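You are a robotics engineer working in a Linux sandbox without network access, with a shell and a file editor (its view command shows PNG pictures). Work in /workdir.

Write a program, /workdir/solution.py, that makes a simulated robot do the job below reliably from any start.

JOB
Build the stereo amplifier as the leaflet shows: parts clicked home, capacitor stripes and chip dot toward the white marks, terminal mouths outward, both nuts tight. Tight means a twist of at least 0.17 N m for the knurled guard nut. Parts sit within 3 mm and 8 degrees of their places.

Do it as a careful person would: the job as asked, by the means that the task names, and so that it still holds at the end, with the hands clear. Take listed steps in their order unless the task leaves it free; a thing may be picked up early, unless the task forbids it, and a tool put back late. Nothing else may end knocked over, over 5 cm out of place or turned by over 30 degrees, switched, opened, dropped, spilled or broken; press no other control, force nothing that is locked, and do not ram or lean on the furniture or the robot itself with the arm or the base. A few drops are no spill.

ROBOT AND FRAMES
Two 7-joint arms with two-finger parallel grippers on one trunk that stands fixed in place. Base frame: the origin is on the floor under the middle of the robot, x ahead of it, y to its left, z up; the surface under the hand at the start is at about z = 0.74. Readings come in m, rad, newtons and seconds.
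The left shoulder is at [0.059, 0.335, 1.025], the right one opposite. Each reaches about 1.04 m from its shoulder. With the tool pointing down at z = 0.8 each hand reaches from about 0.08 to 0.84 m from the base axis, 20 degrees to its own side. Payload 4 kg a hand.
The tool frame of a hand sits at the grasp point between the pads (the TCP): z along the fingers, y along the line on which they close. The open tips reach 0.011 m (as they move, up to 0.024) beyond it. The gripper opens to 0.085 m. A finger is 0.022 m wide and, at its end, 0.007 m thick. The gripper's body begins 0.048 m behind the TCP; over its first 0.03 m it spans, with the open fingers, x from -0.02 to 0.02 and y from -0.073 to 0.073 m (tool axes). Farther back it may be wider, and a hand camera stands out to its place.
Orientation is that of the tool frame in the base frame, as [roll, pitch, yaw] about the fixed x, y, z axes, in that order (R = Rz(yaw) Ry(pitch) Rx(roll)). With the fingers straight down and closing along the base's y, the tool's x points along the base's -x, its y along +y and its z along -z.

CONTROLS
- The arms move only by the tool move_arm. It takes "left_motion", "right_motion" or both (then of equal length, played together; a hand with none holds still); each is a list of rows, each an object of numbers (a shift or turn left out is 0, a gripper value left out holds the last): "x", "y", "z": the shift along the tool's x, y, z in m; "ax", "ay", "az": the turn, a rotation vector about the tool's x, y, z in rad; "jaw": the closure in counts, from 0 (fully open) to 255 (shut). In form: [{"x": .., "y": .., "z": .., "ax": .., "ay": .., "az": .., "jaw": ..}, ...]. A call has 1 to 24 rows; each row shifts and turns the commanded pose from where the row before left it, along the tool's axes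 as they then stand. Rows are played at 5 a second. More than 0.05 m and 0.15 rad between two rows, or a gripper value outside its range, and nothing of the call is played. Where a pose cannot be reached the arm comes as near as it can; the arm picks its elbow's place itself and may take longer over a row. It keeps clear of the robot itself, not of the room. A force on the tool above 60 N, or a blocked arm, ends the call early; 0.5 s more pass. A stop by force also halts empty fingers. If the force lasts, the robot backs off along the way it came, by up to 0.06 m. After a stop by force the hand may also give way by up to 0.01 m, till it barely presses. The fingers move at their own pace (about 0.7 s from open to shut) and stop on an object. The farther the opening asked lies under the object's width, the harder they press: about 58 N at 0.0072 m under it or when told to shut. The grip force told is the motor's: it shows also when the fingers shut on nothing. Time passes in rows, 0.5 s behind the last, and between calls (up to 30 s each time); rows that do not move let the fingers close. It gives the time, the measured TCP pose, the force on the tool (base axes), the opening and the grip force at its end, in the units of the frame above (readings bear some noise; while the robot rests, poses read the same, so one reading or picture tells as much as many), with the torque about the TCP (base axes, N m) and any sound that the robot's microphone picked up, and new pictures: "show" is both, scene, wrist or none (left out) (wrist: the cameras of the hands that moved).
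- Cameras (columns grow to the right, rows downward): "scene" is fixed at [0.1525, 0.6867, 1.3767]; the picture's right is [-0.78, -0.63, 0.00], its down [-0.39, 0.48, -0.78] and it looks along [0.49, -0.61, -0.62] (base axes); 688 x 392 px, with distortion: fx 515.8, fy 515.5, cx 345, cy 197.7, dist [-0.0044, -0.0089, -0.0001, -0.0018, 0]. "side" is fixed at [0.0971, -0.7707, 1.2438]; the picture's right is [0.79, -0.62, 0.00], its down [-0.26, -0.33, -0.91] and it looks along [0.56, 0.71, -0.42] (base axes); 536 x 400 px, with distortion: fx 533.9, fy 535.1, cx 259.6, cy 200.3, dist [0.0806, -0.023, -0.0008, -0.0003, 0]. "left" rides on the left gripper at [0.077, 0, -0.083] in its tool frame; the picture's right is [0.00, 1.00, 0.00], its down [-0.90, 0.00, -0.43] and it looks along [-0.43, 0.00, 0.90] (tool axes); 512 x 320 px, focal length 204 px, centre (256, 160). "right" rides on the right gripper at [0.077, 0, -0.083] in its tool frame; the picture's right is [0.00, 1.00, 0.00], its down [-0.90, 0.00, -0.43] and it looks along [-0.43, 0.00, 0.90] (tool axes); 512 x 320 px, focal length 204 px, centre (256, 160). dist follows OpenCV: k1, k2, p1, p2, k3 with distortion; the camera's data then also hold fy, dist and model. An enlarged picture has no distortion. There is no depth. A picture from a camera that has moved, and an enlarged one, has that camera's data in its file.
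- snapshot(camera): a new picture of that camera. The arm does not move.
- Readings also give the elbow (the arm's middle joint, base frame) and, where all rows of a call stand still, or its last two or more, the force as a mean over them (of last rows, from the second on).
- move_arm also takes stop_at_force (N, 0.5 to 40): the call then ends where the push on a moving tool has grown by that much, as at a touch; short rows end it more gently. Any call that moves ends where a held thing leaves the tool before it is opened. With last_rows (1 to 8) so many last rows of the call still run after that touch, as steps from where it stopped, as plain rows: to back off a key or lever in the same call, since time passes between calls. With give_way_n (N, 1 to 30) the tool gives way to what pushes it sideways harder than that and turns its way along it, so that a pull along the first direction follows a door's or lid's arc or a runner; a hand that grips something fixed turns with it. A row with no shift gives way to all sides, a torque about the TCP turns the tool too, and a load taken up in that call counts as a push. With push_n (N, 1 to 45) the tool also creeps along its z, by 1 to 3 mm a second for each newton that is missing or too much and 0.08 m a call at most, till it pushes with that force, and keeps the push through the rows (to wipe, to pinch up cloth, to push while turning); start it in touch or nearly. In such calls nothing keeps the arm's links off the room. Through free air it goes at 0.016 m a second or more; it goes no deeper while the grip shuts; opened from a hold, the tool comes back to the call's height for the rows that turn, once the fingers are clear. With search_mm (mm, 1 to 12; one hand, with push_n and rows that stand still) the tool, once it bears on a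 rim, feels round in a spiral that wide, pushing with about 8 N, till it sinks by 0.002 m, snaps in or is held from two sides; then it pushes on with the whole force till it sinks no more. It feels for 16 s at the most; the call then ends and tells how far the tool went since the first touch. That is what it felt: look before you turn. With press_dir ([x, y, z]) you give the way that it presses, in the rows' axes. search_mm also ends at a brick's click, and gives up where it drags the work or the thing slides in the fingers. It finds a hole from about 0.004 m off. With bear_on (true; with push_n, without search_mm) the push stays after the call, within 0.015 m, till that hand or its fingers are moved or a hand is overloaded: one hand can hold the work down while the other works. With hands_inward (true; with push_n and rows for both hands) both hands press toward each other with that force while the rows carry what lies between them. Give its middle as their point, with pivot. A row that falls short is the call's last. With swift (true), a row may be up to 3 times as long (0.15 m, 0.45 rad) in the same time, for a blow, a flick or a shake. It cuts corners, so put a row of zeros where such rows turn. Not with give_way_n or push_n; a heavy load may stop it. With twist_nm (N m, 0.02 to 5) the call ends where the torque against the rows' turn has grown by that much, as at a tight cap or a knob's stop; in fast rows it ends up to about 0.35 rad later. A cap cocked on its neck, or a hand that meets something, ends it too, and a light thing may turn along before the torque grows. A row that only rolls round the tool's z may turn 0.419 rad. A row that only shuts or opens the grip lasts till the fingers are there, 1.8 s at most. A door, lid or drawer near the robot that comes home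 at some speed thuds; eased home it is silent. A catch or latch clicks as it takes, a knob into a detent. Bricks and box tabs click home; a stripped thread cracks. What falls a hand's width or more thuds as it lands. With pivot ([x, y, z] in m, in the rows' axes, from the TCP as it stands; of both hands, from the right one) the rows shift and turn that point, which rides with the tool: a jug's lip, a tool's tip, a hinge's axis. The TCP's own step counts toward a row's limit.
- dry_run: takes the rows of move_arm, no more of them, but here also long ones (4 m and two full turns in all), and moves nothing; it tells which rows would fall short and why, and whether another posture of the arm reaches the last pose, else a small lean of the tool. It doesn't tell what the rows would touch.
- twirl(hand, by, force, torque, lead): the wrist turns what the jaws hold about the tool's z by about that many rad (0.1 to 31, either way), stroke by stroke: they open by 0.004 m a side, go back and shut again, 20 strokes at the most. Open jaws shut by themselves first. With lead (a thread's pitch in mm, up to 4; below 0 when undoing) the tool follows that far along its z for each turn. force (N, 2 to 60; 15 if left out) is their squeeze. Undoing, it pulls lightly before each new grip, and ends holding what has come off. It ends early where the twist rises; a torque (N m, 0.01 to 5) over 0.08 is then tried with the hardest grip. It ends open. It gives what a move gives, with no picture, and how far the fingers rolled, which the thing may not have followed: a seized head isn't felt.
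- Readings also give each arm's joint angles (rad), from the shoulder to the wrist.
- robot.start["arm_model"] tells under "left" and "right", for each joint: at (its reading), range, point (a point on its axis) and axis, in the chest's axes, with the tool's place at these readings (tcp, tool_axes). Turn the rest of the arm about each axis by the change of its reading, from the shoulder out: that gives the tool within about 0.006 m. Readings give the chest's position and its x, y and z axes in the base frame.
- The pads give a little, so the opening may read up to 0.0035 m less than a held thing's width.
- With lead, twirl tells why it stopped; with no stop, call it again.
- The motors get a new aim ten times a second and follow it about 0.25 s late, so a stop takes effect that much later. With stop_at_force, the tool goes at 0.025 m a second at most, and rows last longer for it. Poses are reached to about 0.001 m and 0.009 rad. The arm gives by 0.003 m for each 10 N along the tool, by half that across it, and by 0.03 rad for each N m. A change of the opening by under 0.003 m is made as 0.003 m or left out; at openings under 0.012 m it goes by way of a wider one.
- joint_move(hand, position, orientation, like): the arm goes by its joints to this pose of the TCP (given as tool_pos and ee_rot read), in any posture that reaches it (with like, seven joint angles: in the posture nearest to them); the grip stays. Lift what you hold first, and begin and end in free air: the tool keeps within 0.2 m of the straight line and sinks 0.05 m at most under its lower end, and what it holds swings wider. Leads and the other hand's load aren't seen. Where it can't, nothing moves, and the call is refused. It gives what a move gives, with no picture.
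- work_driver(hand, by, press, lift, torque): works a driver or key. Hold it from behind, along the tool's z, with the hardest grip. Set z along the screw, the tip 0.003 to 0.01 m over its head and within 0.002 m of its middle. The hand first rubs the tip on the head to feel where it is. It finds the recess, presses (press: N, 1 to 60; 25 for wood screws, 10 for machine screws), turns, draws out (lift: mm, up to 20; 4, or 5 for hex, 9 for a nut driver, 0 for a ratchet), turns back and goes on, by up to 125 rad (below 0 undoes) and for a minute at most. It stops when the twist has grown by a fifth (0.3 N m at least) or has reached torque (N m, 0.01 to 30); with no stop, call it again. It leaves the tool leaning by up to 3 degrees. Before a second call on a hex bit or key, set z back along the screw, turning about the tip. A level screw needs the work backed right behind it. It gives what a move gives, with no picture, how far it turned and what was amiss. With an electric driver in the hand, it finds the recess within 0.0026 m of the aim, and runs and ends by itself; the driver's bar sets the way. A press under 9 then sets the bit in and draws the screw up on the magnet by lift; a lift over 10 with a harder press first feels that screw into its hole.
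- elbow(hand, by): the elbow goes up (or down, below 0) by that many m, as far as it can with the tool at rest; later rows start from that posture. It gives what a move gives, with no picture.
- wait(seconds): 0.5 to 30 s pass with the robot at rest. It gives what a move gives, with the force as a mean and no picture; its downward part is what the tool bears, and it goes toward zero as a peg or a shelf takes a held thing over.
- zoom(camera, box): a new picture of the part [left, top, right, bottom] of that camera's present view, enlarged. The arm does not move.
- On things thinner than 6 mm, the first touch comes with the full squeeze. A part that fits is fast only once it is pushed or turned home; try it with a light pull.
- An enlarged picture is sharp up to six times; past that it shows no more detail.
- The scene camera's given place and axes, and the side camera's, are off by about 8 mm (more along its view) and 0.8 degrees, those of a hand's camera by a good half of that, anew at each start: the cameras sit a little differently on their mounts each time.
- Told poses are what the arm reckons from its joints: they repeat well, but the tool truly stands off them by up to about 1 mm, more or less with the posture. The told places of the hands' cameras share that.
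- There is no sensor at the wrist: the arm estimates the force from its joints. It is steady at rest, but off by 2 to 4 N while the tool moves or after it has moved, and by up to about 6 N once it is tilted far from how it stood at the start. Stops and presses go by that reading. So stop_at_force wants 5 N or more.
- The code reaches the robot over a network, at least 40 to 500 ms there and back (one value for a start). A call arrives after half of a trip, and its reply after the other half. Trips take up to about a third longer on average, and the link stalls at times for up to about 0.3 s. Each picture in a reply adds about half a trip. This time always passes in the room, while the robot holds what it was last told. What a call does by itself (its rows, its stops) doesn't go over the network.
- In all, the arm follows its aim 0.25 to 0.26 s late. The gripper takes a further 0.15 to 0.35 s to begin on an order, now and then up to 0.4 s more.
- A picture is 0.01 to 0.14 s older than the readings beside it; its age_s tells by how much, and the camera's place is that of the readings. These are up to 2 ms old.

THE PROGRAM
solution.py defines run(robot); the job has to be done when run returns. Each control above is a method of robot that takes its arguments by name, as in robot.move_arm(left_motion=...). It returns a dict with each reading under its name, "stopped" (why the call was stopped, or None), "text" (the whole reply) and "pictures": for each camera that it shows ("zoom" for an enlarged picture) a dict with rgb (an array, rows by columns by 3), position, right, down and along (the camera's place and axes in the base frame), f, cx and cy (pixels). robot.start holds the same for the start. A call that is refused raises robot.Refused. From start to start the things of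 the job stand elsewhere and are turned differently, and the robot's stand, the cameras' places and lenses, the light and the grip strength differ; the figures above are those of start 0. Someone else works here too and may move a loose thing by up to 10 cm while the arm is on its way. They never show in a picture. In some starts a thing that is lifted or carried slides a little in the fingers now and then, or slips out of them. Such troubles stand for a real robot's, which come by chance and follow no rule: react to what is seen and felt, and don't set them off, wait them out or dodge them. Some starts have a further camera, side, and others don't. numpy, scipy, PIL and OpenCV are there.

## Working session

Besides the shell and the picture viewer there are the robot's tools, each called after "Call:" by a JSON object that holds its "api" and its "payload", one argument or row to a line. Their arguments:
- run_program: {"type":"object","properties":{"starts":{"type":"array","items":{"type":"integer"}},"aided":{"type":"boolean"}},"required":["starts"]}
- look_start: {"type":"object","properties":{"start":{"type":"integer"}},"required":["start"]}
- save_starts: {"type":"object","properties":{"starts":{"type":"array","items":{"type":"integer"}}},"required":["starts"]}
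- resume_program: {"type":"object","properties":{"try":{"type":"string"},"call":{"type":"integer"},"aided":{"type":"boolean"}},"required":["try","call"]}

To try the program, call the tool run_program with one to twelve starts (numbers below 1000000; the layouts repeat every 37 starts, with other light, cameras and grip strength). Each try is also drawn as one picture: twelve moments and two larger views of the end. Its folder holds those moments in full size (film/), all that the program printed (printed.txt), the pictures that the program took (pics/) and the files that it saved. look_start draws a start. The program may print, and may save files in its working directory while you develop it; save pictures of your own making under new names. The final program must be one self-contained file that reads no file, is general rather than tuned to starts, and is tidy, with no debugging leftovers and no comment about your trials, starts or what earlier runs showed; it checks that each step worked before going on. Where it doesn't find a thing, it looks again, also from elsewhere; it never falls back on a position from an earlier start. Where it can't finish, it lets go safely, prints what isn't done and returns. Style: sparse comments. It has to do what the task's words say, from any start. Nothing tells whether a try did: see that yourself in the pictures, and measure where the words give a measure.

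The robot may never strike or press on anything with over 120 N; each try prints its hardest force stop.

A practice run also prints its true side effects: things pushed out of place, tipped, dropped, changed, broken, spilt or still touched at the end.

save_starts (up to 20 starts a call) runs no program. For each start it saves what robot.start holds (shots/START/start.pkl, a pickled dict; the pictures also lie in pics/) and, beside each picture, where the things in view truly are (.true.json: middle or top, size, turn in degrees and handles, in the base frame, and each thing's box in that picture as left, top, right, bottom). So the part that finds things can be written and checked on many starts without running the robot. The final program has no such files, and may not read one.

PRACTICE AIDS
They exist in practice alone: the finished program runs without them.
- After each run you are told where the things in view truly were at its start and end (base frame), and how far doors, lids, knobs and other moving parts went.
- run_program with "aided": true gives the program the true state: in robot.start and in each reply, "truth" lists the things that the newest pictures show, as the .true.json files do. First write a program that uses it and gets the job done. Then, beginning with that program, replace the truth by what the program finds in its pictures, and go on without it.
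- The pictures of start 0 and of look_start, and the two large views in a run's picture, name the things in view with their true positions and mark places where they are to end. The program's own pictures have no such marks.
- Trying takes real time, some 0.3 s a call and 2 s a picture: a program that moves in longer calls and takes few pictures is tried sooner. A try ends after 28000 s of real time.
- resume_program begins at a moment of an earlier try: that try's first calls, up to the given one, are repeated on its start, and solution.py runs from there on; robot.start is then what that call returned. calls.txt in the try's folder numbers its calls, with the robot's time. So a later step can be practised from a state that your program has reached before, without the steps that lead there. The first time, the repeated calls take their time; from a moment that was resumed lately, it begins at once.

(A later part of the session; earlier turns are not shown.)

```bash
cd /workdir; cat src/a_geometry.py src/c_fit.py
```

```text
"""Builds the stereo amplifier of the leaflet with two arms and their hand cameras."""
import contextlib
import functools
import itertools
import re
from collections import namedtuple

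import cv2
import numpy as np
from scipy.optimize import least_squares
from scipy.spatial.transform import Rotation

MM = 1e-3
DEG = np.pi / 180
EX, EY, EZ = np.eye(3)
HANDS = ("left", "right")


# ---------------------------------------------------------------- geometry

def unit(v):
    return v / np.maximum(np.linalg.norm(v, axis=-1, keepdims=True), 1e-12)


def turn(vector):
    return cv2.Rodrigues(np.asarray(vector, float))[0]


def turn_vector(R):
    return Rotation.from_matrix(R).as_rotvec()


def turn_onto(a, b):
    """The shortest turn that takes direction a to direction b."""
    axis = np.cross(a, b)
    if np.linalg.norm(axis) < 1e-9:
        axis = np.cross(a, EX if abs(a[0]) < 0.9 else EY)
    return turn(unit(axis) * angle(a, b))


def angle(a, b):
    return float(np.arccos(np.clip(np.dot(unit(a), unit(b)), -1, 1)))


def frame(R=np.eye(3), p=(0, 0, 0)):
    T = np.zeros(np.broadcast_shapes(np.shape(R)[:-2], np.shape(p)[:-1]) + (4, 4))
    T[..., :3, :3], T[..., :3, 3], T[..., 3, 3] = R, p, 1
    return T


def inverse(T):
    return frame(T[:3, :3].T, -T[:3, :3].T @ T[:3, 3])


def apply(T, points):
    """The points under a pose, or under each of a stack of poses."""
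    return np.asarray(points) @ np.swapaxes(T[..., :3, :3], -1, -2) + (T[:3, 3] if T.ndim == 2 else T[:, None, :3, 3])


def shifted(T, shift):
    return frame(T[..., :3, :3], T[..., :3, 3] + shift)


def lifted(T, height):
    return shifted(T, EZ * height)


def nudged(T, step):
    """T after a shift step[:3] and a turn step[3:] in its own axes."""
    return T @ frame(turn(step[3:]), step[:3])


def gap(A, B):
    """The step that takes A to B, as nudged() wants it."""
    D = inverse(A) @ B
    return np.r_[D[:3, 3], turn_vector(D[:3, :3])]


def spin(yaw):
    return turn(EZ * yaw)


def heading(azimuth, zenith=np.pi / 2):
    return np.array([np.cos(azimuth) * np.sin(zenith), np.sin(azimuth) * np.sin(zenith), np.cos(zenith)])


def directions(count):
    k = np.arange(count) + 0.5
    return heading(k * np.pi * (1 + 5 ** 0.5), np.arccos(1 - 2 * k / count)).T


HERE = np.eye(4)
NOTHING = np.zeros((0, 3))
DOWN = np.diag([-1.0, 1.0, -1.0])


def oblong(width, depth, x=0.0, y=0.0):
    return np.array([[1, -1], [1, 1], [-1, 1], [-1, -1]]) * [width / 2, depth / 2] + [x, y]


def circle(radius, x=0.0, y=0.0, corners=24):
    a = (np.arange(corners) + 0.5) * 2 * np.pi / corners
    return np.c_[np.cos(a), np.sin(a)] * radius * 2 / (1 + np.cos(np.pi / corners)) + [x, y]


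def inside(outline, points):
    """Which of the plane points lie in a convex outline."""
    side = np.roll(outline, -1, 0) - outline
    d = points[:, None] - outline
    cross = side[:, 0] * d[..., 1] - side[:, 1] * d[..., 0]
    return (cross >= 0).all(1) | (cross <= 0).all(1)


class Shape:
    """Convex solids with flat marks on them; built in mm, kept in m."""

    def __init__(self):
        self.solids, self.faces, self.marks, self.lines, self.corners = [], [], [], [], []

    def prism(self, outline, z0, z1, paint, top=None, taper=None, traced="bst"):
        """traced names the edges to look for in pictures: bottom, sides, top."""
        n = len(outline)
        low = np.c_[outline, np.full(n, z0)] * MM
        high = np.c_[outline if taper is None else taper, np.full(n, z1)] * MM
        normals = unit(np.cross(np.roll(low, -1, 0) - low, high - low))
        for i in range(n):
            j = (i + 1) % n
            self.faces.append((np.array([low[i], low[j], high[j], high[i]]), normals[i], paint))
            if "b" in traced:
                self.lines.append((low[i], low[j], normals[i], -EZ, False))
            if "t" in traced:
                self.lines.append((high[i], high[j], normals[i], EZ, False))
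            if "s" in traced:
                self.lines.append((low[j], high[j], normals[i], normals[j], n > 8))
        self.faces += [(low, -EZ, paint), (high, EZ, top or paint)]
        keep = slice(None, None, 2 if n > 12 else 1)
        offsets = np.r_[(normals * low).sum(1)[keep], -z0 * MM, z1 * MM]
        self.solids.append((np.vstack([normals[keep], -EZ, EZ]), offsets - (n > 12) * 0.04 * np.ptp(low[:, 0])))
        self.corners.append(np.vstack([low, high]))
        return self

    def mark(self, outline, axis, level, paint, facing=1, traced=True):
        """A patch in the plane where coordinate `axis` equals level."""
        points = np.insert(np.asarray(outline, float), axis, level, axis=1) * MM
        normal = np.eye(3)[axis] * facing
        self.marks.append((np.delete(points, axis, 1), axis, level * MM, normal, paint))
        if traced:
            self.lines += [(a, b, normal, normal, False) for a, b in zip(points, np.roll(points, -1, 0))]
        return self

    def finish(self, spacing=1.2):
        rows = []
        for a, b, n1, n2, smooth in self.lines:
            count = max(1, int(np.linalg.norm(b - a) / (spacing * MM)))
            rows += [np.r_[a + (b - a) * (k + 0.5) / count, unit(b - a), n1, n2, smooth] for k in range(count)]
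        rows = np.array(rows).reshape(-1, 13)
        self.edge, self.tangent, self.side1, self.side2 = np.split(rows[:, :12], 4, axis=1)
        self.smooth, self.printed = rows[:, 12] > 0, (self.side1 == self.side2).all(1)
        self.hull = np.vstack(self.corners)
        self.low, self.high = self.hull.min(0), self.hull.max(0)
        self.middle = (self.low + self.high) / 2
        self.radius = np.linalg.norm(self.hull - self.middle, axis=1).max()
        return self

    def skin(self):
        """Points all over the surface, away from its edges, with their normals and paints."""
        rows = []
        for corners, normal, paint in self.faces:
            axes = np.array([unit(corners[1] - corners[0]), np.cross(normal, unit(corners[1] - corners[0]))])
            flat = (corners - corners.mean(0)) @ axes.T
            counts = np.maximum((np.ptp(flat, axis=0) - 2.6 * MM) // (3 * MM), 0)
            grid = np.stack(np.meshgrid(*(np.arange(-n, n + 1) * 1.5 * MM for n in counts)), -1).reshape(-1, 2)
            points = corners.mean(0) + grid[inside(flat * (1 - 1.3 * MM / np.abs(flat).max(0)).clip(0.1), grid)] @ axes
            paints = np.full(len(points), paint, object)
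            for outline, axis, level, facing, mark_paint in self.marks:
                if facing @ normal > 0.6:
                    on, middle = np.abs(points[:, axis] - level) < 3 * MM, outline.mean(0)
                    for grow, new in ((1.2 * MM, None), (-0.6 * MM, mark_paint)):
                        rim = middle + (outline - middle) * (1 + grow / np.abs(outline - middle).max(0))
                        paints[on & inside(rim, np.delete(points, axis, 1))] = new
            rows += [(point, normal, paint) for point, paint in zip(points, paints) if paint]
        return tuple(np.array(column) for column in zip(*rows))

    def hides(self, points, eye, margin=-0.1 * MM):
        """Which points the solids hide from the eye; both in the shape's frame."""
        hidden = np.zeros(len(points), bool)
        for normals, offsets in self.solids:
            start = points @ normals.T - offsets - margin
            rate = (eye - points) @ normals.T
            cut = -start / np.where(np.abs(rate) < 1e-12, 1e-12, rate)
            enter = np.where(rate < 0, cut, 0).max(1)
            leave = np.where(rate >= 0, cut, 1).min(1)
            hidden |= enter < leave
        return hidden

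    def visible_edges(self, eye):
        """Indices of the edge points seen from the eye, and which of them are outline."""
        ray = unit(eye - self.edge)
        a, b = (ray * self.side1).sum(1), (ray * self.side2).sum(1)
        outline = (a > 0) != (b > 0)
        index = np.flatnonzero(outline | ((np.minimum(a, b) > 0.08) & ~self.smooth))
        index = index[~self.hides(self.edge[index], eye)]
        return index, outline[index]


# ---------------------------------------------------------------- pictures and edge fits

class View:
    """A picture of a hand camera, with the place that the camera was told to have."""

    def __init__(self, picture, hand=None, opening=None):
        self.rgb = np.asarray(picture["rgb"])
        self.f = float(picture["f"])
        self.centre = np.array([picture["cx"], picture["cy"]]) - 0.5
        self.size = np.array(self.rgb.shape[1::-1])
        axes = np.stack([picture["right"], picture["down"], picture["along"]], 1)
        self.told = frame(Rotation.from_matrix(axes).as_matrix(), picture["position"])
        self.pose = self.told
        self.hand, self.opening = hand, opening
        self.screens = []

    @property
    def pixels(self):
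        return np.stack(np.meshgrid(*map(np.arange, self.size)), -1)

    def slopes(self):
        """The picture's slopes to the right and downward, in units of the faintest edge that counts."""
        image = cv2.GaussianBlur(self.rgb.astype(np.float32), (0, 0), 0.9)
        gx, gy = (cv2.Sobel(image, -1, dx, 1 - dx, scale=1 / 8) for dx in (1, 0))
        grain = np.median(np.sqrt((gx * gx + gy * gy).sum(2)))
        faint = float(max(1.3 * grain, 0.011 * np.percentile(image, 75), 0.25))
        return gx / faint, gy / faint

    def ridges(self):
        """The strength of the picture's edges along their crests, and the direction across them."""
        gx, gy = self.slopes
        xx, yy, xy = (cv2.GaussianBlur((a * b).sum(2), (0, 0), 0.8) for a, b in ((gx, gx), (gy, gy), (gx, gy)))
        direction, size = 0.5 * np.arctan2(2 * xy, xx - yy), np.hypot(2 * xy, xx - yy)
        pixels, step = self.pixels, np.stack([np.cos(direction), np.sin(direction)], -1)
        crest = size >= np.maximum(sample(size, pixels + step), sample(size, pixels - step))
        return crest * size / (size + 1.2), direction

    def bold(self):
        """Near 1 where the picture has a bold edge, as at print."""
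        light = cv2.GaussianBlur(self.rgb.astype(np.float32).mean(2), (0, 0), 0.9)
        slope = np.hypot(*(cv2.Sobel(light, -1, dx, 1 - dx, scale=1 / 8) for dx in (1, 0)))
        ratio = (slope / np.maximum(0.07 * cv2.GaussianBlur(light, (0, 0), 4), 5 * np.median(slope) + 0.1)) ** 3
        return ratio / (1 + ratio)

    def correct(self, move):
        self.pose, self.screens = move @ self.pose, [(shape, move @ pose) for shape, pose in self.screens]

    def project(self, points):
        local = (np.asarray(points) - self.pose[:3, 3]) @ self.pose[:3, :3]
        return self.centre + self.f * local[..., :2] / np.maximum(local[..., 2:], 1e-3)

    def onto_level(self, pixels, z):
        pixels = np.asarray(pixels, float)
        rays = np.concatenate([(pixels - self.centre) / self.f, np.ones_like(pixels[..., :1])], -1) @ self.pose[:3, :3].T
        return self.pose[:3, 3] + rays * (z - self.pose[2, 3]) / np.minimum(rays[..., 2:], -1e-3)

    def scale(self, point):
        """Pixels per metre at a point."""
        return self.f / max((point - self.pose[:3, 3]) @ self.pose[:3, 2], 1e-3)

    def shows(self, points, border=3, screens=()):
        """Which points lie in the picture with no known thing before them."""
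        pixels = self.project(points)
        seen = ((pixels > border) & (pixels < self.size - 1 - border)).all(-1)
        for shape, pose in [*self.screens, *screens]:
            back = inverse(pose)
            seen[seen] = ~shape.hides(apply(back, points[seen]), apply(back, self.pose[:3, 3]), 0.3 * MM)
        return seen

    def silhouette(self, shape, pose=HERE, grow=0):
        mask = np.zeros(self.size[::-1], np.uint8)
        for corners in shape.corners:
            local = apply(inverse(self.pose) @ pose, corners)
            near = local[:, 2] < 0.02
            a, b = (local[pick].reshape(-1, 3) for pick in np.meshgrid(np.flatnonzero(near), np.flatnonzero(~near)))
            local = np.vstack([local[~near], a + (b - a) * (0.02 - a[:, 2:]) / (b[:, 2:] - a[:, 2:])])
            if len(local):
                pixels = self.centre + self.f * local[:, :2] / local[:, 2:]
                cv2.fillConvexPoly(mask, cv2.convexHull(np.rint(np.clip(pixels, -3e4, 3e4)).astype(np.int32)), 1)
        return cv2.dilate(mask, disc(grow)) > 0


def disc(radius):
    return cv2.getStructuringElement(cv2.MORPH_ELLIPSE, (2 * int(radius) + 1,) * 2)


def sample(image, pixels):
    pixels = np.asarray(pixels, np.float32)
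    return cv2.remap(image, pixels[..., 0], pixels[..., 1], cv2.INTER_LINEAR, borderMode=cv2.BORDER_REPLICATE)


class Edges:
    """The visible edge points of a shape in a view, each matched to an edge in the picture."""

    def __init__(self, view, shape, pose, reach, screens=()):
        index, outline = shape.visible_edges(apply(inverse(pose), view.pose[:3, 3]))
        seen = view.shows(apply(pose, shape.edge[index]), screens=screens)
        self.view, self.index, self.outline = view, index[seen], outline[seen]
        self.points = shape.edge[self.index]
        self.normals = self.found = np.zeros((0, 2))
        self.strength = self.scale = np.zeros(0)
        if len(self.points):
            self.match(pose, shape.tangent[self.index], reach)

    def match(self, pose, tangents, reach):
        view = self.view
        world = apply(pose, self.points)
        pixels = view.project(world)
        along = unit(view.project(apply(pose, self.points + tangents * 1e-4)) - pixels)
        self.normals = along @ np.array([[0.0, 1.0], [-1.0, 0.0]])
        self.scale = view.f / np.maximum((world - view.pose[:3, 3]) @ view.pose[:3, 2], 1e-2)
        span = max(2.0, reach * np.median(self.scale))
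        steps = np.arange(-np.ceil(span) - 1, np.ceil(span) + 2)
        at = pixels[:, None] + steps[:, None] * self.normals[:, None]
        gx, gy = (sum(sample(image, at + k * along[:, None]) for k in (-2, 0, 2)) / 3 for image in view.slopes)
        nx, ny = self.normals[:, 0, None, None], self.normals[:, 1, None, None]
        across = np.linalg.norm(gx * nx + gy * ny, axis=2)
        clean = np.maximum(across - np.linalg.norm(gy * nx - gx * ny, axis=2), 0)[:, 1:-1]
        before, here, after = across[:, :-2], across[:, 1:-1], across[:, 2:]
        strength = np.where((here >= before) & (here > after), clean ** 2 / (clean ** 2 + 1), 0)
        best = (strength * (35 + clean) * np.exp(-(steps[1:-1] / span) ** 2)).argmax(1)
        pick = np.arange(len(best)), best
        bend = np.minimum(before[pick] - 2 * here[pick] + after[pick], -1e-6)
        offset = steps[1:-1][best] + np.clip(0.5 * (before[pick] - after[pick]) / bend, -0.5, 0.5)
        self.found = pixels + offset[:, None] * self.normals
        self.strength = strength[pick]

    def misses(self, pose):
        """How far each matched edge lies from the shape's, in m at the shape."""
        pixels = self.view.project(apply(pose, self.points))
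        return ((self.found - pixels) * self.normals).sum(1) / self.scale

    def rates(self, pose):
        """How the edges move in the picture with a step of the shape."""
        relative = inverse(self.view.pose) @ pose
        local = apply(relative, self.points)
        way = np.c_[self.normals, -(self.normals * local[:, :2]).sum(1) / np.maximum(local[:, 2], 1e-2)]
        own = way @ relative[:3, :3]
        return np.c_[own, np.cross(self.points, own)]

    def weights(self, misses, tolerance):
        tolerance = np.maximum(tolerance, 0.6 / self.scale)
        return self.strength / (1 + (misses / tolerance) ** 2) ** 2 / (0.2 * MM) ** 2

    def support(self, pose, tolerance=0.35 * MM):
        tolerance = np.maximum(tolerance, 1.2 / self.scale)
        return self.strength * np.exp(-0.5 * (self.misses(pose) / tolerance) ** 2)


def stiffness(shift, tilt):
    return np.diag(1 / np.r_[np.broadcast_to(shift, 3), np.broadcast_to(tilt, 3)] ** 2)


Fit = namedtuple("Fit", "pose support matches")


def fit(views, shape, pose, reaches=(2, 1.2, 0.8, 0.5), prior=None, screens=(), slack=1e-6):
    """Moves the shape till its edges lie on those of the views.

    prior is (pose, stiffness); slack is about how far each camera may stand off its told place.
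    """
    offsets = np.zeros((len(views), 3))
    for reach in reaches:
        matches = [Edges(view, shape, shifted(pose, offset), reach * MM, screens) for view, offset in zip(views, offsets)]
        for tolerance in (0.8, 0.5, 0.35):
            H, g = np.eye(6 + offsets.size) / slack ** 2, np.r_[np.zeros(6), -offsets.ravel() / slack ** 2]
            H[:6, :6] = stiffness(2 * MM, 0.15)
            if prior is not None:
                H[:6, :6] += prior[1]
                g[:6] += prior[1] @ gap(pose, prior[0])
            for k, (edges, offset) in enumerate(zip(matches, offsets)):
                J, misses = edges.rates(shifted(pose, offset)), edges.misses(shifted(pose, offset))
                J, own = np.c_[J, J[:, :3] @ pose[:3, :3].T], np.r_[:6, 6 + 3 * k:9 + 3 * k]
                w = edges.weights(misses, reach * MM * tolerance)
                H[np.ix_(own, own)] += J.T @ (J * w[:, None])
                g[own] += J.T @ (w * misses)
            step = np.linalg.solve(H, g)
            pose, offsets = nudged(pose, step[:6]), offsets + step[6:].reshape(-1, 3)
    matches = [(edges, shifted(pose, offset)) for edges, offset in zip(matches, offsets)]
    support = np.concatenate([edges.support(seen) for edges, seen in matches])
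    return Fit(pose, float(support.sum() / max(len(support), 20)), matches)
```

```bash
cd /workdir; cat src/d_bench.py src/f_survey.py
```

```text
# ---------------------------------------------------------------- what stands on the bench

class Relief:
    """The heights of things on a grid of 1 mm, to keep the hands clear of them."""
    CORNER, SIZE = np.array([-0.48, -0.85]), np.array([900, 1750])

    def __init__(self, heights=None):
        self.heights = np.full(self.SIZE, TABLE, np.float32) if heights is None else heights.copy()
        self.grown = {}

    def cells(self, points):
        return np.clip(np.rint((points[..., :2] - self.CORNER) / MM), 0, self.SIZE - 1).astype(np.int32)

    def cover(self, points):
        outline = cv2.convexHull(self.cells(points)[:, ::-1].copy())
        x, y, width, depth = cv2.boundingRect(outline)
        mask = cv2.fillConvexPoly(np.zeros((depth, width), np.uint8), outline - [x, y], 1) > 0
        patch = self.heights[y:y + depth, x:x + width]
        patch[mask] = np.maximum(patch[mask], points[:, 2].max())
        self.grown = {}

    def add(self, shape, pose=HERE):
        for corners in shape.corners:
            self.cover(apply(pose, corners))
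        return self

    def height(self, points, margin=0):
        """The highest thing within margin (mm) of each point."""
        if margin not in self.grown:
            self.grown[margin] = cv2.dilate(self.heights, disc(margin) if margin < 5 else np.ones((2 * margin + 1,) * 2))
        cells = self.cells(points)
        return self.grown[margin][cells[..., 0], cells[..., 1]]

    def room(self, points, margin):
        return (points[..., 2] - self.height(points, margin)).min(-1, initial=1)

    def admits(self, R, spots, opening):
        """At which of the spots the hand may stand, so turned, with its fingers close to things."""
        fingers, body = (points @ R.T for points in hand_points(round(opening / MM)))
        free = np.ones(len(spots), bool)
        for points, margin, room in ((fingers[np.argsort(fingers[:, 2])[:8]], 1, 1.1), (fingers, 1, 1.1), (body, 9, 4)):
            if free.any():
                points = points[points[:, 2] + spots[free, 2].min() < self.highest(spots[0], points) + room * MM]
                free[free] = self.room(spots[free, None] + points, margin) > room * MM
        return free

    def highest(self, spot, points):
        (x0, y0), (x1, y1) = self.cells(spot + np.array([points.min(0) - 0.06, points.max(0) + 0.06]))
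        return self.heights[x0:x1 + 1:2, y0:y1 + 1:2].max()

    def passes(self, poses, opening, load=NOTHING):
        """Whether the hand and its load keep well away from things."""
        fingers, body = hand_points(round(opening / MM))
        return self.room(apply(poses, np.vstack([fingers[::3], body, load])), 14) > 12 * MM

    def lets_see(self, point, eyes):
        rays = point + (eyes[:, None] - point) * np.linspace(0.05, 1, 40)[:, None]
        return self.room(rays, 3) > -1 * MM


def bare_bench(leaflet):
    relief = Relief().add(MAT_SHAPE).add(HOLDERS)
    for x in np.arange(0, 180, 0.7):
        z = min(x / 150, 1) * 258 + 5
        relief.cover(apply(leaflet, np.array([[x - 2, -215, z], [x - 2, 215, z]]) * MM))
    relief.cover(np.array([[x, y, 1.0] for x in (WALL, 1) for y in (-1, 1)]))
    return relief


def grounded(kind, pose):
    """A measured pose, made level where it nearly is, and by how much it then floats over the table or the mat."""
    up = max(FACES, key=lambda face: face @ pose[2, :3])
    if not kind.folds and abs(pose[2, 2]) < 0.5:
        up = unit(pose[2, :3] * [1, 1, 0])
    if angle(up, pose[2, :3]) < 3.5 * DEG:
        R = turn_onto(pose[:3, :3] @ up, EZ) @ pose[:3, :3]
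        pose = frame(R, apply(pose, kind.shape.middle) - R @ kind.shape.middle)
    lowest = apply(pose, kind.shape.hull)[:, 2].min()
    float_by = min((lowest - level - 0.15 * MM for level in (TABLE, MAT)), key=abs)
    return pose, float_by * (abs(float_by) < 3.5 * MM)


class Thing:
    """Something on the bench. kind and pose are None till it is recognised; place is set once it is built in."""

    def __init__(self, spot, outline=None, doubt=0.0):
        self.spot, self.outline, self.doubt = spot, outline, doubt
        self.kind = self.pose = self.place = None
        self.error, self.marks_seen = 0.0, True

    def see(self, kind, pose):
        self.kind, (self.pose, self.error) = kind, grounded(kind, pose)
        self.spot = apply(self.pose, kind.shape.middle)
        return self

    @property
    def true_pose(self):
        """The pose without the error that the arm makes in the height of the bench."""
        return shifted(self.pose, -EZ * self.error)

    def add_to(self, relief):
        if self.kind:
            relief.add(self.kind.shape, self.true_pose)
        else:
            relief.cover(np.c_[self.outline, np.full(len(self.outline), self.spot[2] + 0.04)])


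# ---------------------------------------------------------------- finding the board and the loose things

def outlines_of(mask):
    return cv2.findContours(mask, cv2.RETR_EXTERNAL, cv2.CHAIN_APPROX_NONE)[0]


def oblong_patch(view, mask, level, size):
    """The pose and the sides' lengths of the patch in the mask that is nearest to an oblong of that size."""
    mask = cv2.morphologyEx(mask.astype(np.uint8), cv2.MORPH_OPEN, disc(1))
    found = [(HERE, np.zeros(2))]
    for outline in sorted(outlines_of(mask), key=cv2.contourArea)[-4:]:
        patch = cv2.drawContours(0 * mask, [outline], 0, 1, -1)
        pixels = np.argwhere(cv2.morphologyEx(patch, cv2.MORPH_OPEN, disc(np.sqrt(patch.sum()) / 25)))[:, ::-1]
        if len(pixels) > 10:
            (x, y), sides, degrees = cv2.minAreaRect(view.onto_level(pixels, level)[:, :2].astype(np.float32))
            degrees += 90 * (sides[0] > sides[1])
            found.append((frame(spin(((degrees + 90) % 180 - 90) * DEG), [x, y, level]), np.sort(sides)))
    return min(found, key=lambda f: np.abs(np.log((f[1] / MM + 1) / size)).sum())


def blue_patch(view, level):
    r, g, b = np.moveaxis(cv2.GaussianBlur(view.rgb, (0, 0), 1) + 4.0, 2, 0)
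    return oblong_patch(view, (b > 1.35 * r) & (b > 1.17 * g), level, BOARD_SIZE)


def orange_patch(view, level):
    stain = np.linalg.norm(tints(cv2.GaussianBlur(view.rgb, (0, 0), 1)) - PLATE.tint, axis=-1)
    return oblong_patch(view, stain < 0.4, level, (PLATE.shape.high - PLATE.shape.low)[:2] / MM)


def tints(colours):
    colours = np.log(colours + 6.0)
    return colours[..., ::2] - colours[..., 1:2]


def fit_board(view, guess):
    fits = []
    for shift in ((0, 0, 0), (3, 0, 0), (-3, 0, 0), (0, 3, 0), (0, -3, 0), (0, 0, 5), (0, 0, -5)):
        start = shifted(guess, np.array(shift) * MM)
        rough = fit([view], BOARD_RIM, start, (6, 4, 2.5), (start, stiffness(5 * MM, 0.01)))
        fits.append(fit([view], BOARD, rough.pose, (2.5, 1.5, 1, 0.6)))
        if fits[-1].support > 0.7:
            break
    return max(fits, key=lambda f: f.support)


def fit_fingers(view, camera):
    """Where the camera sees its own hand."""
    pads, view.screens = pad_shape(view.opening), []
    starts = [view.tool @ frame(p=camera[:3, :3] @ shift * MM)
              for shift in itertools.product(range(-12, 13, 3), range(-12, 13, 3), range(-16, 17, 8))]
    for _ in range(2):
        best = max((fit([view], pads, T, (3, 2, 1), (T, stiffness(1, 0.002))) for T in starts), key=lambda f: f.support)
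        starts = [best.pose @ frame(p=EZ * along * MM) for along in range(-16, 17, 2)]
    return fit([view], pads, best.pose, (1, 0.6, 0.5), (best.pose, stiffness(1, 0.004)))


def solve_mount(sightings, finger_view, fingers, mount):
    """The camera's true place on its hand, and the board's pose, that explain all sightings."""
    def misses(x):
        X, board = nudged(mount, x[:6]), nudged(sightings[0][1].pose, x[6:])
        rows = [gap(board, view.told @ X @ inverse(view.pose) @ seen.pose) / np.repeat([0.5 * MM, 0.002], 3)
                for view, seen in sightings]
        hand = finger_view.told @ X @ inverse(finger_view.pose) @ fingers.pose
        rows.append(gap(finger_view.tool, hand) / np.repeat([0.15 * MM, 0.01], 3))
        return np.concatenate(rows + [board[:2, 2] / 0.002])

    solved = least_squares(misses, np.zeros(12), x_scale=1e-3, loss="soft_l1")
    return nudged(mount, solved.x[:6]), nudged(sightings[0][1].pose, solved.x[6:])


def fit_plate(views):
    """The guard plate from two views, however it lies."""
    (low, other_low), (high, other_high) = ([orange_patch(view, level)[0] for view in views] for level in (0, 0.05))
    apart, rate = (low - other_low)[:2, 3], (high - other_high - low + other_low)[:2, 3]
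    guess = orange_patch(views[0], np.clip(-0.05 * apart @ rate / (rate @ rate + 1e-9), TABLE, 0.05))[0]
    fits = []
    for along, pitch, roll in itertools.product((0, -10, 10), (0, -7, 7), (0, -15, 15)):
        start = guess @ frame(turn(np.array([pitch, roll, 0]) * DEG), np.array([0, along, -3]) * MM)
        fits.append(fit(views, PLATE.shape, start, (6, 4, 2.5, 1.5, 1, 0.7), slack=0.3 * MM))
        if fits[-1].support > 0.75:
            break
    return max(fits, key=lambda f: f.support)


def fit_leaflet(views):
    starts = [frame(p=[x, y, TABLE + 0.002]) for x in (0.198, 0.21) for y in np.arange(0.001, 0.1, 0.015)]
    fits = [fit(views, LEAFLET, T, (10, 6, 4, 3), (T, stiffness([0.01, 0.01, 1e-4], [1e-4, 0.001, 0.01]))) for T in starts]
    return max(fits, key=lambda f: f.support)


Patch = namedtuple("Patch", "points width length cut tint")


def patches_of(view, odd, searched, stain, level):
    """The odd pixels as patches on a level, with their sizes in mm; small lumps are split off sprawling ones."""
    scale = view.scale(view.onto_level(view.size / 2, level)) * MM
    odd = cv2.morphologyEx((odd & searched).astype(np.uint8), cv2.MORPH_CLOSE, disc(5 * scale))
    border = cv2.erode(searched.astype(np.uint8), disc(2), borderValue=0) == 0
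    outlines = list(outlines_of(odd))
    sprawling = [outline for outline in outlines if max(cv2.minAreaRect(outline)[1]) > 80 * scale]
    lumps = cv2.morphologyEx(cv2.drawContours(0 * odd, sprawling, -1, 1, -1), cv2.MORPH_OPEN, disc(5 * scale))
    for outline in outlines + [lump for lump in outlines_of(lumps) if max(cv2.minAreaRect(lump)[1]) < 80 * scale]:
        width, length = np.sort(cv2.minAreaRect(outline)[1]) / scale
        if width > 9:
            mask = cv2.drawContours(0 * odd, [cv2.convexHull(outline) if length < 80 else outline], 0, 1, -1) > 0
            yield Patch(view.onto_level(view.pixels[mask], level), width, length, border[mask].any(), np.median(stain[mask]))


def changed_patches(view, before, board, known):
    """What on and about the chassis differs from a picture from the same place, and isn't known."""
    scale = view.scale(board[:3, 3]) * MM
    there = before.project(apply(inverse(board), view.onto_level(view.pixels, 0)))
    searched = ((there > 2) & (there < before.size - 3)).all(2)
    searched &= view.silhouette(CHASSIS, board, 15 * scale) | view.silhouette(HOLDERS, HERE, 15 * scale)
    for shape, pose in [*known, *view.screens]:
        searched &= ~view.silhouette(shape, pose, 2.5 * scale)
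    new, old = (cv2.GaussianBlur(rgb.astype(np.float32), (0, 0), 0.8 * scale) + 8 for rgb in (view.rgb, sample(before.rgb, there)))
    old *= np.median(new / old, (0, 1))
    change = np.maximum(new / cv2.dilate(old, disc(1.5 * scale)), cv2.erode(old, disc(1.5 * scale)) / new).max(2)
    return patches_of(view, change > 1.16, searched, np.log(change), 0.006)


def table_tint(tints):
    """The table is grey, but for the light's cast; a cloth may fill more of the picture."""
    colourful = np.linalg.norm(tints, axis=1)
    greyest = np.median(tints[colourful <= np.percentile(colourful, 20)], 0)
    apart = np.linalg.norm(tints - greyest, axis=1)
    return np.median(tints[apart <= apart.min() + 0.2], 0)


def odd_patches(view, known):
    """What in the view is neither bare table, bare mat nor known."""
    scale, pixels = view.scale(view.onto_level(view.size / 2, TABLE)) * MM, view.pixels
    ground = view.onto_level(pixels, MAT)
    searched = (ground[..., 0] < WALL - 0.03) & (ground[..., 0] > -0.34) & (np.abs(ground[..., 1] - 0.04) < 0.72)
    for shape, pose in [*known, *view.screens]:
        searched &= ~view.silhouette(shape, pose, 4.5 * scale)
    beyond = (np.abs(ground - MAT_SHAPE.middle) - MAT_SHAPE.high + MAT_SHAPE.middle)[..., :2]
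    inner, outer = beyond.max(2) < -0.007, ~view.silhouette(MAT_SHAPE, HERE, 5.5 * scale)
    image = cv2.GaussianBlur(view.rgb.astype(np.float32), (0, 0), 0.8 * scale) + 3
    light = image.mean(2)
    tint = np.log(image / light[..., None])
    sharp = light - cv2.GaussianBlur(light, (0, 0), 1.8 * scale)
    slopes = np.stack([cv2.Sobel(sharp, -1, dx, 1 - dx, scale=scale / 8) for dx in (1, 0)], -1)
    along_rim = unit(view.project(ground + np.eye(3)[beyond.argmin(2)] * MM) - pixels)
    slope = np.linalg.norm(slopes, axis=2)
    slope = np.where(inner | outer, slope, np.abs((slopes * along_rim).sum(2)) - 0.25 * cv2.dilate(slope, disc(3)))
    stain = np.zeros_like(light)
    for region, usual in ((searched & inner, functools.partial(np.median, axis=0)), (searched & outer, table_tint)):
        if region.any():
            stain[region] = np.linalg.norm(tint[region] - usual(tint[region]), axis=1)
    odd = (stain > 0.12 + 5 / light) | (slope > 0.006 * light + 3 * np.median(slope))
    return patches_of(view, odd, searched, stain, MAT + 0.004)
```

```bash
cd /workdir; awk '/CKPT p8/,/CKPT p9/' runs/031_start95/log.txt | cut -c1-220 | head -150
```

```text
[1380] CKPT p8 time 1573.90 cpu 97.74 MB 258
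[1383] == PLAN capacitor left -40 50 3.44 False [ 99.1 468.2 -17. ] [-200.   40.  -28.]
[1385]     go left 24 0 False [ 0.3  0.8 -0.   1.2  0.   1.1  0.1] 0.05
[1388]     went [ 0.3  0.9  0.8  1.9  0.9 -0.4  1.7] -0.57
[1388] sight sight_016 0.84 97.36 [-0.1 -0.5  0.1] [-0.2  0.1  0.2]
[1388]   doubles [99.2 71.5  5.5 68.5]
[1392]    feel 3.06 [ 0.3 -0.5  1.8] True
[1393]    feel 3.06 [-1.2 -1.   5.8] False
[1393] down 1.18 [ 0.3  0.5 -0.6] [-1.2 -1.   5.8]
[1393] ground 0.46 [-1.2 -1.   5.9]
[1397] grip 22.00 22.00 [2.2 0.4 0.6] 51.20
[1400] hand hand_029 0.67 0.67 0 [-1.1  0.1 -0.1] 0.11 22.00
[1400] UNWIND left [ 0.3  0.9  0.8  2.   0.9 -0.4  1.7] -0.58
[1401]     go left 10 31 True [ 0.3  0.9  0.8  2.   0.9 -0.4  1.7] -0.58
[1404]     went [-0.6  0.2 -0.8  1.7  0.2  1.3  2.4] 0.21
[1407] HEARD left heard: thud | stopped (left hand): the held thing left the tool; the commanded pose is now the measured one
[1407] SLIP left [-151.6  251.3  277.9] 12.30 22.00 heard: thud | stopped (left hand): the held thing left the tool; the commanded pose is now the measured one
[1407] TROUBLE Gone the part slipped out [-151.6  251.3  277.9]
[1407] search ['capacitor'] [-0.2  0.3  0.3]
[1408]     go left 4 0 False [-0.6  0.2 -0.8  1.7  0.2  1.3  2.4] 0.21
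[1411]     went [-0.6  0.5 -0.7  1.6  0.2  1.3  2.3] 0.36
[1412] sv [-0.2  0.3 -0. ] 0.88 sv_035
[1412]     go left 4 0 False [-0.6  0.5 -0.7  1.6  0.2  1.3  2.3] 0.36
[1413]     went [-0.6  0.3 -0.8  1.9  0.   1.1  2.1] 0.28
[1414] sv [-0.2  0.2 -0. ] 0.08 sv_036
[1414] search ['capacitor'] [-0.2  0.3  0.3]
[1415]     go left 6 0 False [-0.6  0.3 -0.8  1.9  0.   1.1  2.1] 0.28
[1416]     went [-0.6  0.3 -0.8  1.9  0.3  1.1  2.5] 0.28
[1417] sv [-0.2  0.3 -0. ] 0.88 sv_037
[1417]     go left 6 0 False [-0.6  0.3 -0.8  1.9  0.3  1.1  2.5] 0.28
[1418]     went [-0.2  0.2 -1.   2.1  0.4  1.2  2.4] 0.25
[1419] sv [-0.3  0.2 -0. ] 0.06 sv_038
[1419]     go left 12 0 False [-0.2  0.2 -1.   2.1  0.4  1.2  2.4] 0.25
[1421]     went [-0.8  0.7 -0.5  1.7  0.4  0.9  2.3] 0.32
[1422] exam [-71.5 534.6 -16. ] close_082 capacitor 0.32 -2.65 -2.65
[1422]     go left 32 0 False [-0.8  0.7 -0.5  1.7  0.4  0.9  2.3] 0.31
[1426]     went [-0.9  0.7  0.   1.7 -0.6  0.9  0.3] 0.00
[1428] exam [-71.5 534.6 -16. ] close_083 capacitor 0.28 -19.92 -19.92
[1429]     go left 18 0 False [-0.9  0.7  0.   1.7 -0.6  0.9  0.3] -0.00
[1431]     went [-0.3  1.1  0.1  0.8 -0.   1.3  0.3] -0.02
[1432] exam [ 99.1 468.2 -17. ] close_084 capacitor 0.05 -35.75 -35.75
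[1432]     go left 16 0 False [-0.3  1.1  0.1  0.8 -0.   1.3  0.3] -0.02
[1434]     went [-0.4  1.  -0.4  1.1  0.4  1.1  2.1] 0.35
[1436] exam [ 99.1 468.2 -17. ] close_085 capacitor 0.14 -24.20 -24.20
[1436] search ['capacitor'] None
[1437]     go left 10 0 False [-0.4  1.  -0.4  1.1  0.4  1.1  2.1] 0.35
[1438]     went [-0.6  0.7 -0.3  1.2 -0.   1.2  1.4] 0.23
[1439] sv [ 0.1  0.4 -0. ] 0.95 sv_039
[1439]     go left 8 0 False [-0.6  0.7 -0.3  1.2 -0.   1.2  1.4] 0.23
[1440]     went [-0.7  0.2 -0.5  2.  -0.1  1.   1.6] 0.14
[1441] sv [-0.2  0.3 -0. ] 0.93 sv_040
[1442]     go left 6 0 False [-0.7  0.2 -0.5  2.  -0.1  1.   1.6] 0.14
[1443]     went [-0.3  0.3 -0.7  2.  -0.1  0.9  1.5] 0.21
[1444] sv [-0.2  0.1 -0. ] 0.68 sv_041
[1444]     go left 8 0 False [-0.3  0.3 -0.7  2.  -0.1  0.9  1.6] 0.20
[1445]     went [-0.3  0.7 -0.3  1.2  0.   1.1  1.1] 0.24
[1446] sv [ 0.1  0.2 -0. ] 0.53 sv_042
[1446]     go left 10 0 False [-0.3  0.7 -0.3  1.2  0.   1.1  1.1] 0.23
[1448]     went [-1.   0.3 -0.2  1.9 -0.2  1.   1.4] 0.09
[1449] sv [-0.1  0.5 -0. ] 0.47 sv_043
[1449]     go left 14 0 False [-1.   0.3 -0.2  1.9 -0.2  1.   1.4] 0.09
[1451]     went [ 0.1  0.8 -0.3  1.   0.1  1.1  0.7] 0.25
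[1452] sv [ 0.2  0.1 -0. ] 0.16 sv_044
[1452]     go left 10 0 False [ 0.1  0.8 -0.3  1.   0.1  1.1  0.7] 0.26
[1454]     went [ 0.5  0.9 -0.4  0.9  0.2  1.2  0.8] 0.37
[1455] sv [-0.  -0.2 -0. ] 0.96 sv_045
[1455]     go left 10 0 False [ 0.5  0.9 -0.4  0.9  0.2  1.2  0.8] 0.37
[1456]     went [ 0.9  0.9 -0.1  0.8  0.2  0.9 -0.2] 0.11
[1457] sv [ 0.1 -0.4 -0. ] 0.69 sv_046
[1458]     go left 24 0 False [ 0.9  0.9 -0.1  0.8  0.2  0.9 -0.2] 0.11
[1461]     went [-0.5  0.1  0.2  1.8 -0.   1.2  1.5] -0.03
[1461]     go right 16 0 False [ 0.1  0.2  1.   1.9 -0.2  1.2 -0.6] -0.23
[1463]     went [ 0.4  0.9  0.5  0.8 -0.4  1.2 -0.3] -0.36
[1464] sv [ 0.2 -0.2 -0. ] 0.53 sv_047
[1464]     go right 14 0 False [ 0.4  0.9  0.5  0.8 -0.4  1.2 -0.3] -0.37
[1466]     went [ 0.5  0.2 -0.   2.  -0.3  0.8  1. ] 0.02
[1467] sv [-0.2 -0.1 -0. ] 0.51 sv_048
[1467]     go right 8 0 False [ 0.5  0.2 -0.   2.  -0.3  0.8  1. ] 0.02
[1468]     went [-0.1  0.2  0.3  2.  -0.3  1.1  1.9] -0.09
[1469] sv [-0.2 -0.4 -0. ] 0.33 sv_049
[1470]     go right 10 0 False [-0.1  0.2  0.3  2.  -0.3  1.1  1.9] -0.09
[1471]     went [ 0.2  0.2  0.   2.  -0.2  1.1  2.3] 0.01
[1472] sv [-0.3 -0.2 -0. ] 0.05 sv_050
[1472]     go right 12 0 False [ 0.2  0.2  0.   2.  -0.2  1.1  2.3] 0.01
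[1474]     went [ 0.5  0.7  0.3  1.2 -0.4  1.1  0.9] -0.20
[1475] sv [ 0.1 -0.1 -0. ] 0.06 sv_051
[1475]     go right 16 0 False [ 0.5  0.7  0.3  1.2 -0.4  1.1  0.9] -0.20
[1477]     went [-0.2  0.1  0.6  1.9 -0.1  1.2  1.9] -0.11
[1477]     go left 10 0 False [-0.5  0.1  0.2  1.8 -0.   1.2  1.5] -0.03
[1479]     went [-0.4  0.9  0.   1.2 -0.   1.1  1.7] -0.00
[1480] exam [ 44.1 530.8 -16. ] close_086 capacitor 0.29 -7.91 -7.91
[1480]     go left 6 0 False [-0.4  0.9  0.   1.2 -0.   1.1  1.7] -0.00
[1481]     went [-0.3  1.   0.2  1.  -0.2  1.2  1. ] -0.14
[1483] exam [ 44.1 530.8 -16. ] close_087 capacitor 0.17 -36.25 -36.25
[1484]     go left 20 0 False [-0.3  1.   0.2  1.  -0.2  1.2  1. ] -0.15
[1486]     went [ 0.7  1.  -0.1  1.2  0.1  0.5  1.3] 0.12
[1487] exam [  97.3 -225.4  -16. ] close_088 capacitor 0.25 -22.45 -22.45
[1488]     go left 20 0 False [ 0.7  1.  -0.1  1.2  0.1  0.5  1.3] 0.12
[1490]     went [ 0.5  1.1  0.1  0.8 -0.6  1.1 -0.5] -0.08
[1492] exam [  97.3 -225.4  -16. ] close_089 capacitor 0.42 4.69 4.69
[1493]     go left 22 0 False [ 0.5  1.1  0.1  0.8 -0.6  1.1 -0.5] -0.08
[1496]     went [-0.2  0.2  0.5  1.8 -0.1  1.2  0.5] -0.10
[1496]     go right 14 0 False [-0.2  0.1  0.6  1.9 -0.1  1.2  1.9] -0.11
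[1498]     went [ 0.5  1.1  0.8  1.  -0.7  1.3 -0.7] -0.64
[1501] exam [  97.3 -225.4  -16. ] close_090 capacitor 0.21 -27.56 -27.56
[1501] UNWIND right [ 0.5  1.1  0.8  1.  -0.7  1.3 -0.7] -0.64
[1502]     go right 10 0 False [ 0.5  1.1  0.8  1.  -0.7  1.3 -0.7] -0.64
[1503]     went [ 1.   0.2  1.1  1.7 -0.2  1.3 -0.6] -0.23
[1507] unwound [-0.6  0.2 -0.8  1.7  0.1  1.3  1.4] 0.18 0.35
[1507]     go right 16 0 False [-0.6  0.2 -0.8  1.7  0.1  1.3  1.4] 0.18
[1509]     went [-0.1  0.6 -0.2  1.9  0.1  0.7 -0.6] 0.10
[1510] exam [-117.3 -383.   -16. ] close_091 capacitor 0.33 5.24 5.24
[1510]     go right 16 0 False [-0.1  0.6 -0.2  1.9  0.1  0.7 -0.6] 0.10
[1512]     went [-0.4  0.6 -0.7  2.   0.6  0.8  0.9] 0.43
[1514] exam [-117.3 -383.   -16. ] close_092 capacitor 0.26 -6.87 -6.87
[1515]     go right 8 0 False [-0.4  0.6 -0.7  2.   0.6  0.8  0.9] 0.43
[1516]     went [ 0.2  1.1 -0.7  0.8  0.6  1.4  1.2] 0.65
[1517] exam [ 123.  -175.6  -16. ] close_093 capacitor 0.41 3.48 3.48
[1517]     go right 24 0 False [ 0.2  1.1 -0.7  0.8  0.6  1.4  1.2] 0.65
[1520]     went [ 0.2  1.1 -0.1  0.8  0.1  1.3 -1.6] 0.14
[1522] exam [ 123.  -175.6  -16. ] close_094 capacitor 0.31 -10.32 -10.32
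[1523]     go right 12 0 False [ 0.2  1.1 -0.1  0.8  0.1  1.3 -1.6] 0.14
[1525]     went [ 0.5  0.7 -0.4  1.2  0.4  1.2 -1. ] 0.27
[1526] changed  [64.4 54.2  6. ] 12.70 24.28 0.63
[1526] changed  [ 53.8 -29.6   6. ] 45.13 138.91 0.13
[1526] changed  [ 46.8 -29.3   6. ] 17.42 35.57 0.12
[1526] changed  [ 48.6 -71.    6. ] 20.89 32.49 0.14
[1526] changed  [61.2 14.3  6. ] 19.08 42.20 0.12
[1526]     go right 6 0 False [ 0.5  0.7 -0.4  1.2  0.4  1.2 -1. ] 0.27
[1527]     went [ 0.5  0.9 -0.6  0.9  0.5  1.2 -0.4] 0.47
[1528] changed  [ 59.8 -59.6   6. ] 13.56 26.23 0.05
[1528] changed  [64.3  5.8  6. ] 27.34 48.55 0.09
[1528] changed  [52.8 76.7  6. ] 29.87 56.20 0.19
[1528]     go right 10 0 False [ 0.5  0.9 -0.6  0.9  0.5  1.2 -0.4] 0.47
[1529]     went [ 0.4  1.  -0.3  0.8  0.3  1.3 -1.1] 0.31
[1530] exam [ 48.6 -71.    6. ] close_095 capacitor 0.41 -1.75 -1.75
[1531]     go right 16 0 False [ 0.4  1.  -0.3  0.8  0.3  1.3 -1.1] 0.32
[1533]     went [ 0.3  1.1 -0.7  0.8  0.6  1.4  0.7] 0.64
[1535] exam [ 48.6 -71.    6. ] close_096 capacitor 0.52 -38.78 -38.78
[1536]     go right 8 0 False [ 0.3  1.1 -0.7  0.8  0.6  1.4  0.7] 0.64
[1537]     went [ 0.4  1.1 -0.8  1.   0.8  1.1  1.2] 0.73
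[1538] exam [52.8 76.7  6. ] close_097 capacitor 0.34 -9.83 -9.83
[1538]     go right 24 0 False [ 0.4  1.1 -0.8  1.   0.8  1.1  1.2] 0.73
[1541]     went [ 0.5  1.  -0.2  1.   0.2  1.  -1.5] 0.21
[1543] exam [52.8 76.7  6. ] close_098 capacitor 0.21 -66.98 -66.98
[1544]     go right 2 0 False [ 0.5  1.  -0.2  1.   0.2  1.  -1.5] 0.21
[1545]     went [ 0.5  1.  -0.2  1.   0.2  1.  -1.4] 0.21
[1546] exam [64.4 54.2  6. ] close_099 capacitor 0.68 -22.71 -22.71
[1546]     go right 22 0 False [ 0.5  1.  -0.2  1.   0.2  1.  -1.5] 0.21
[1549]     went [ 0.6  1.1 -0.6  0.8  0.8  1.2  0.8] 0.56
```

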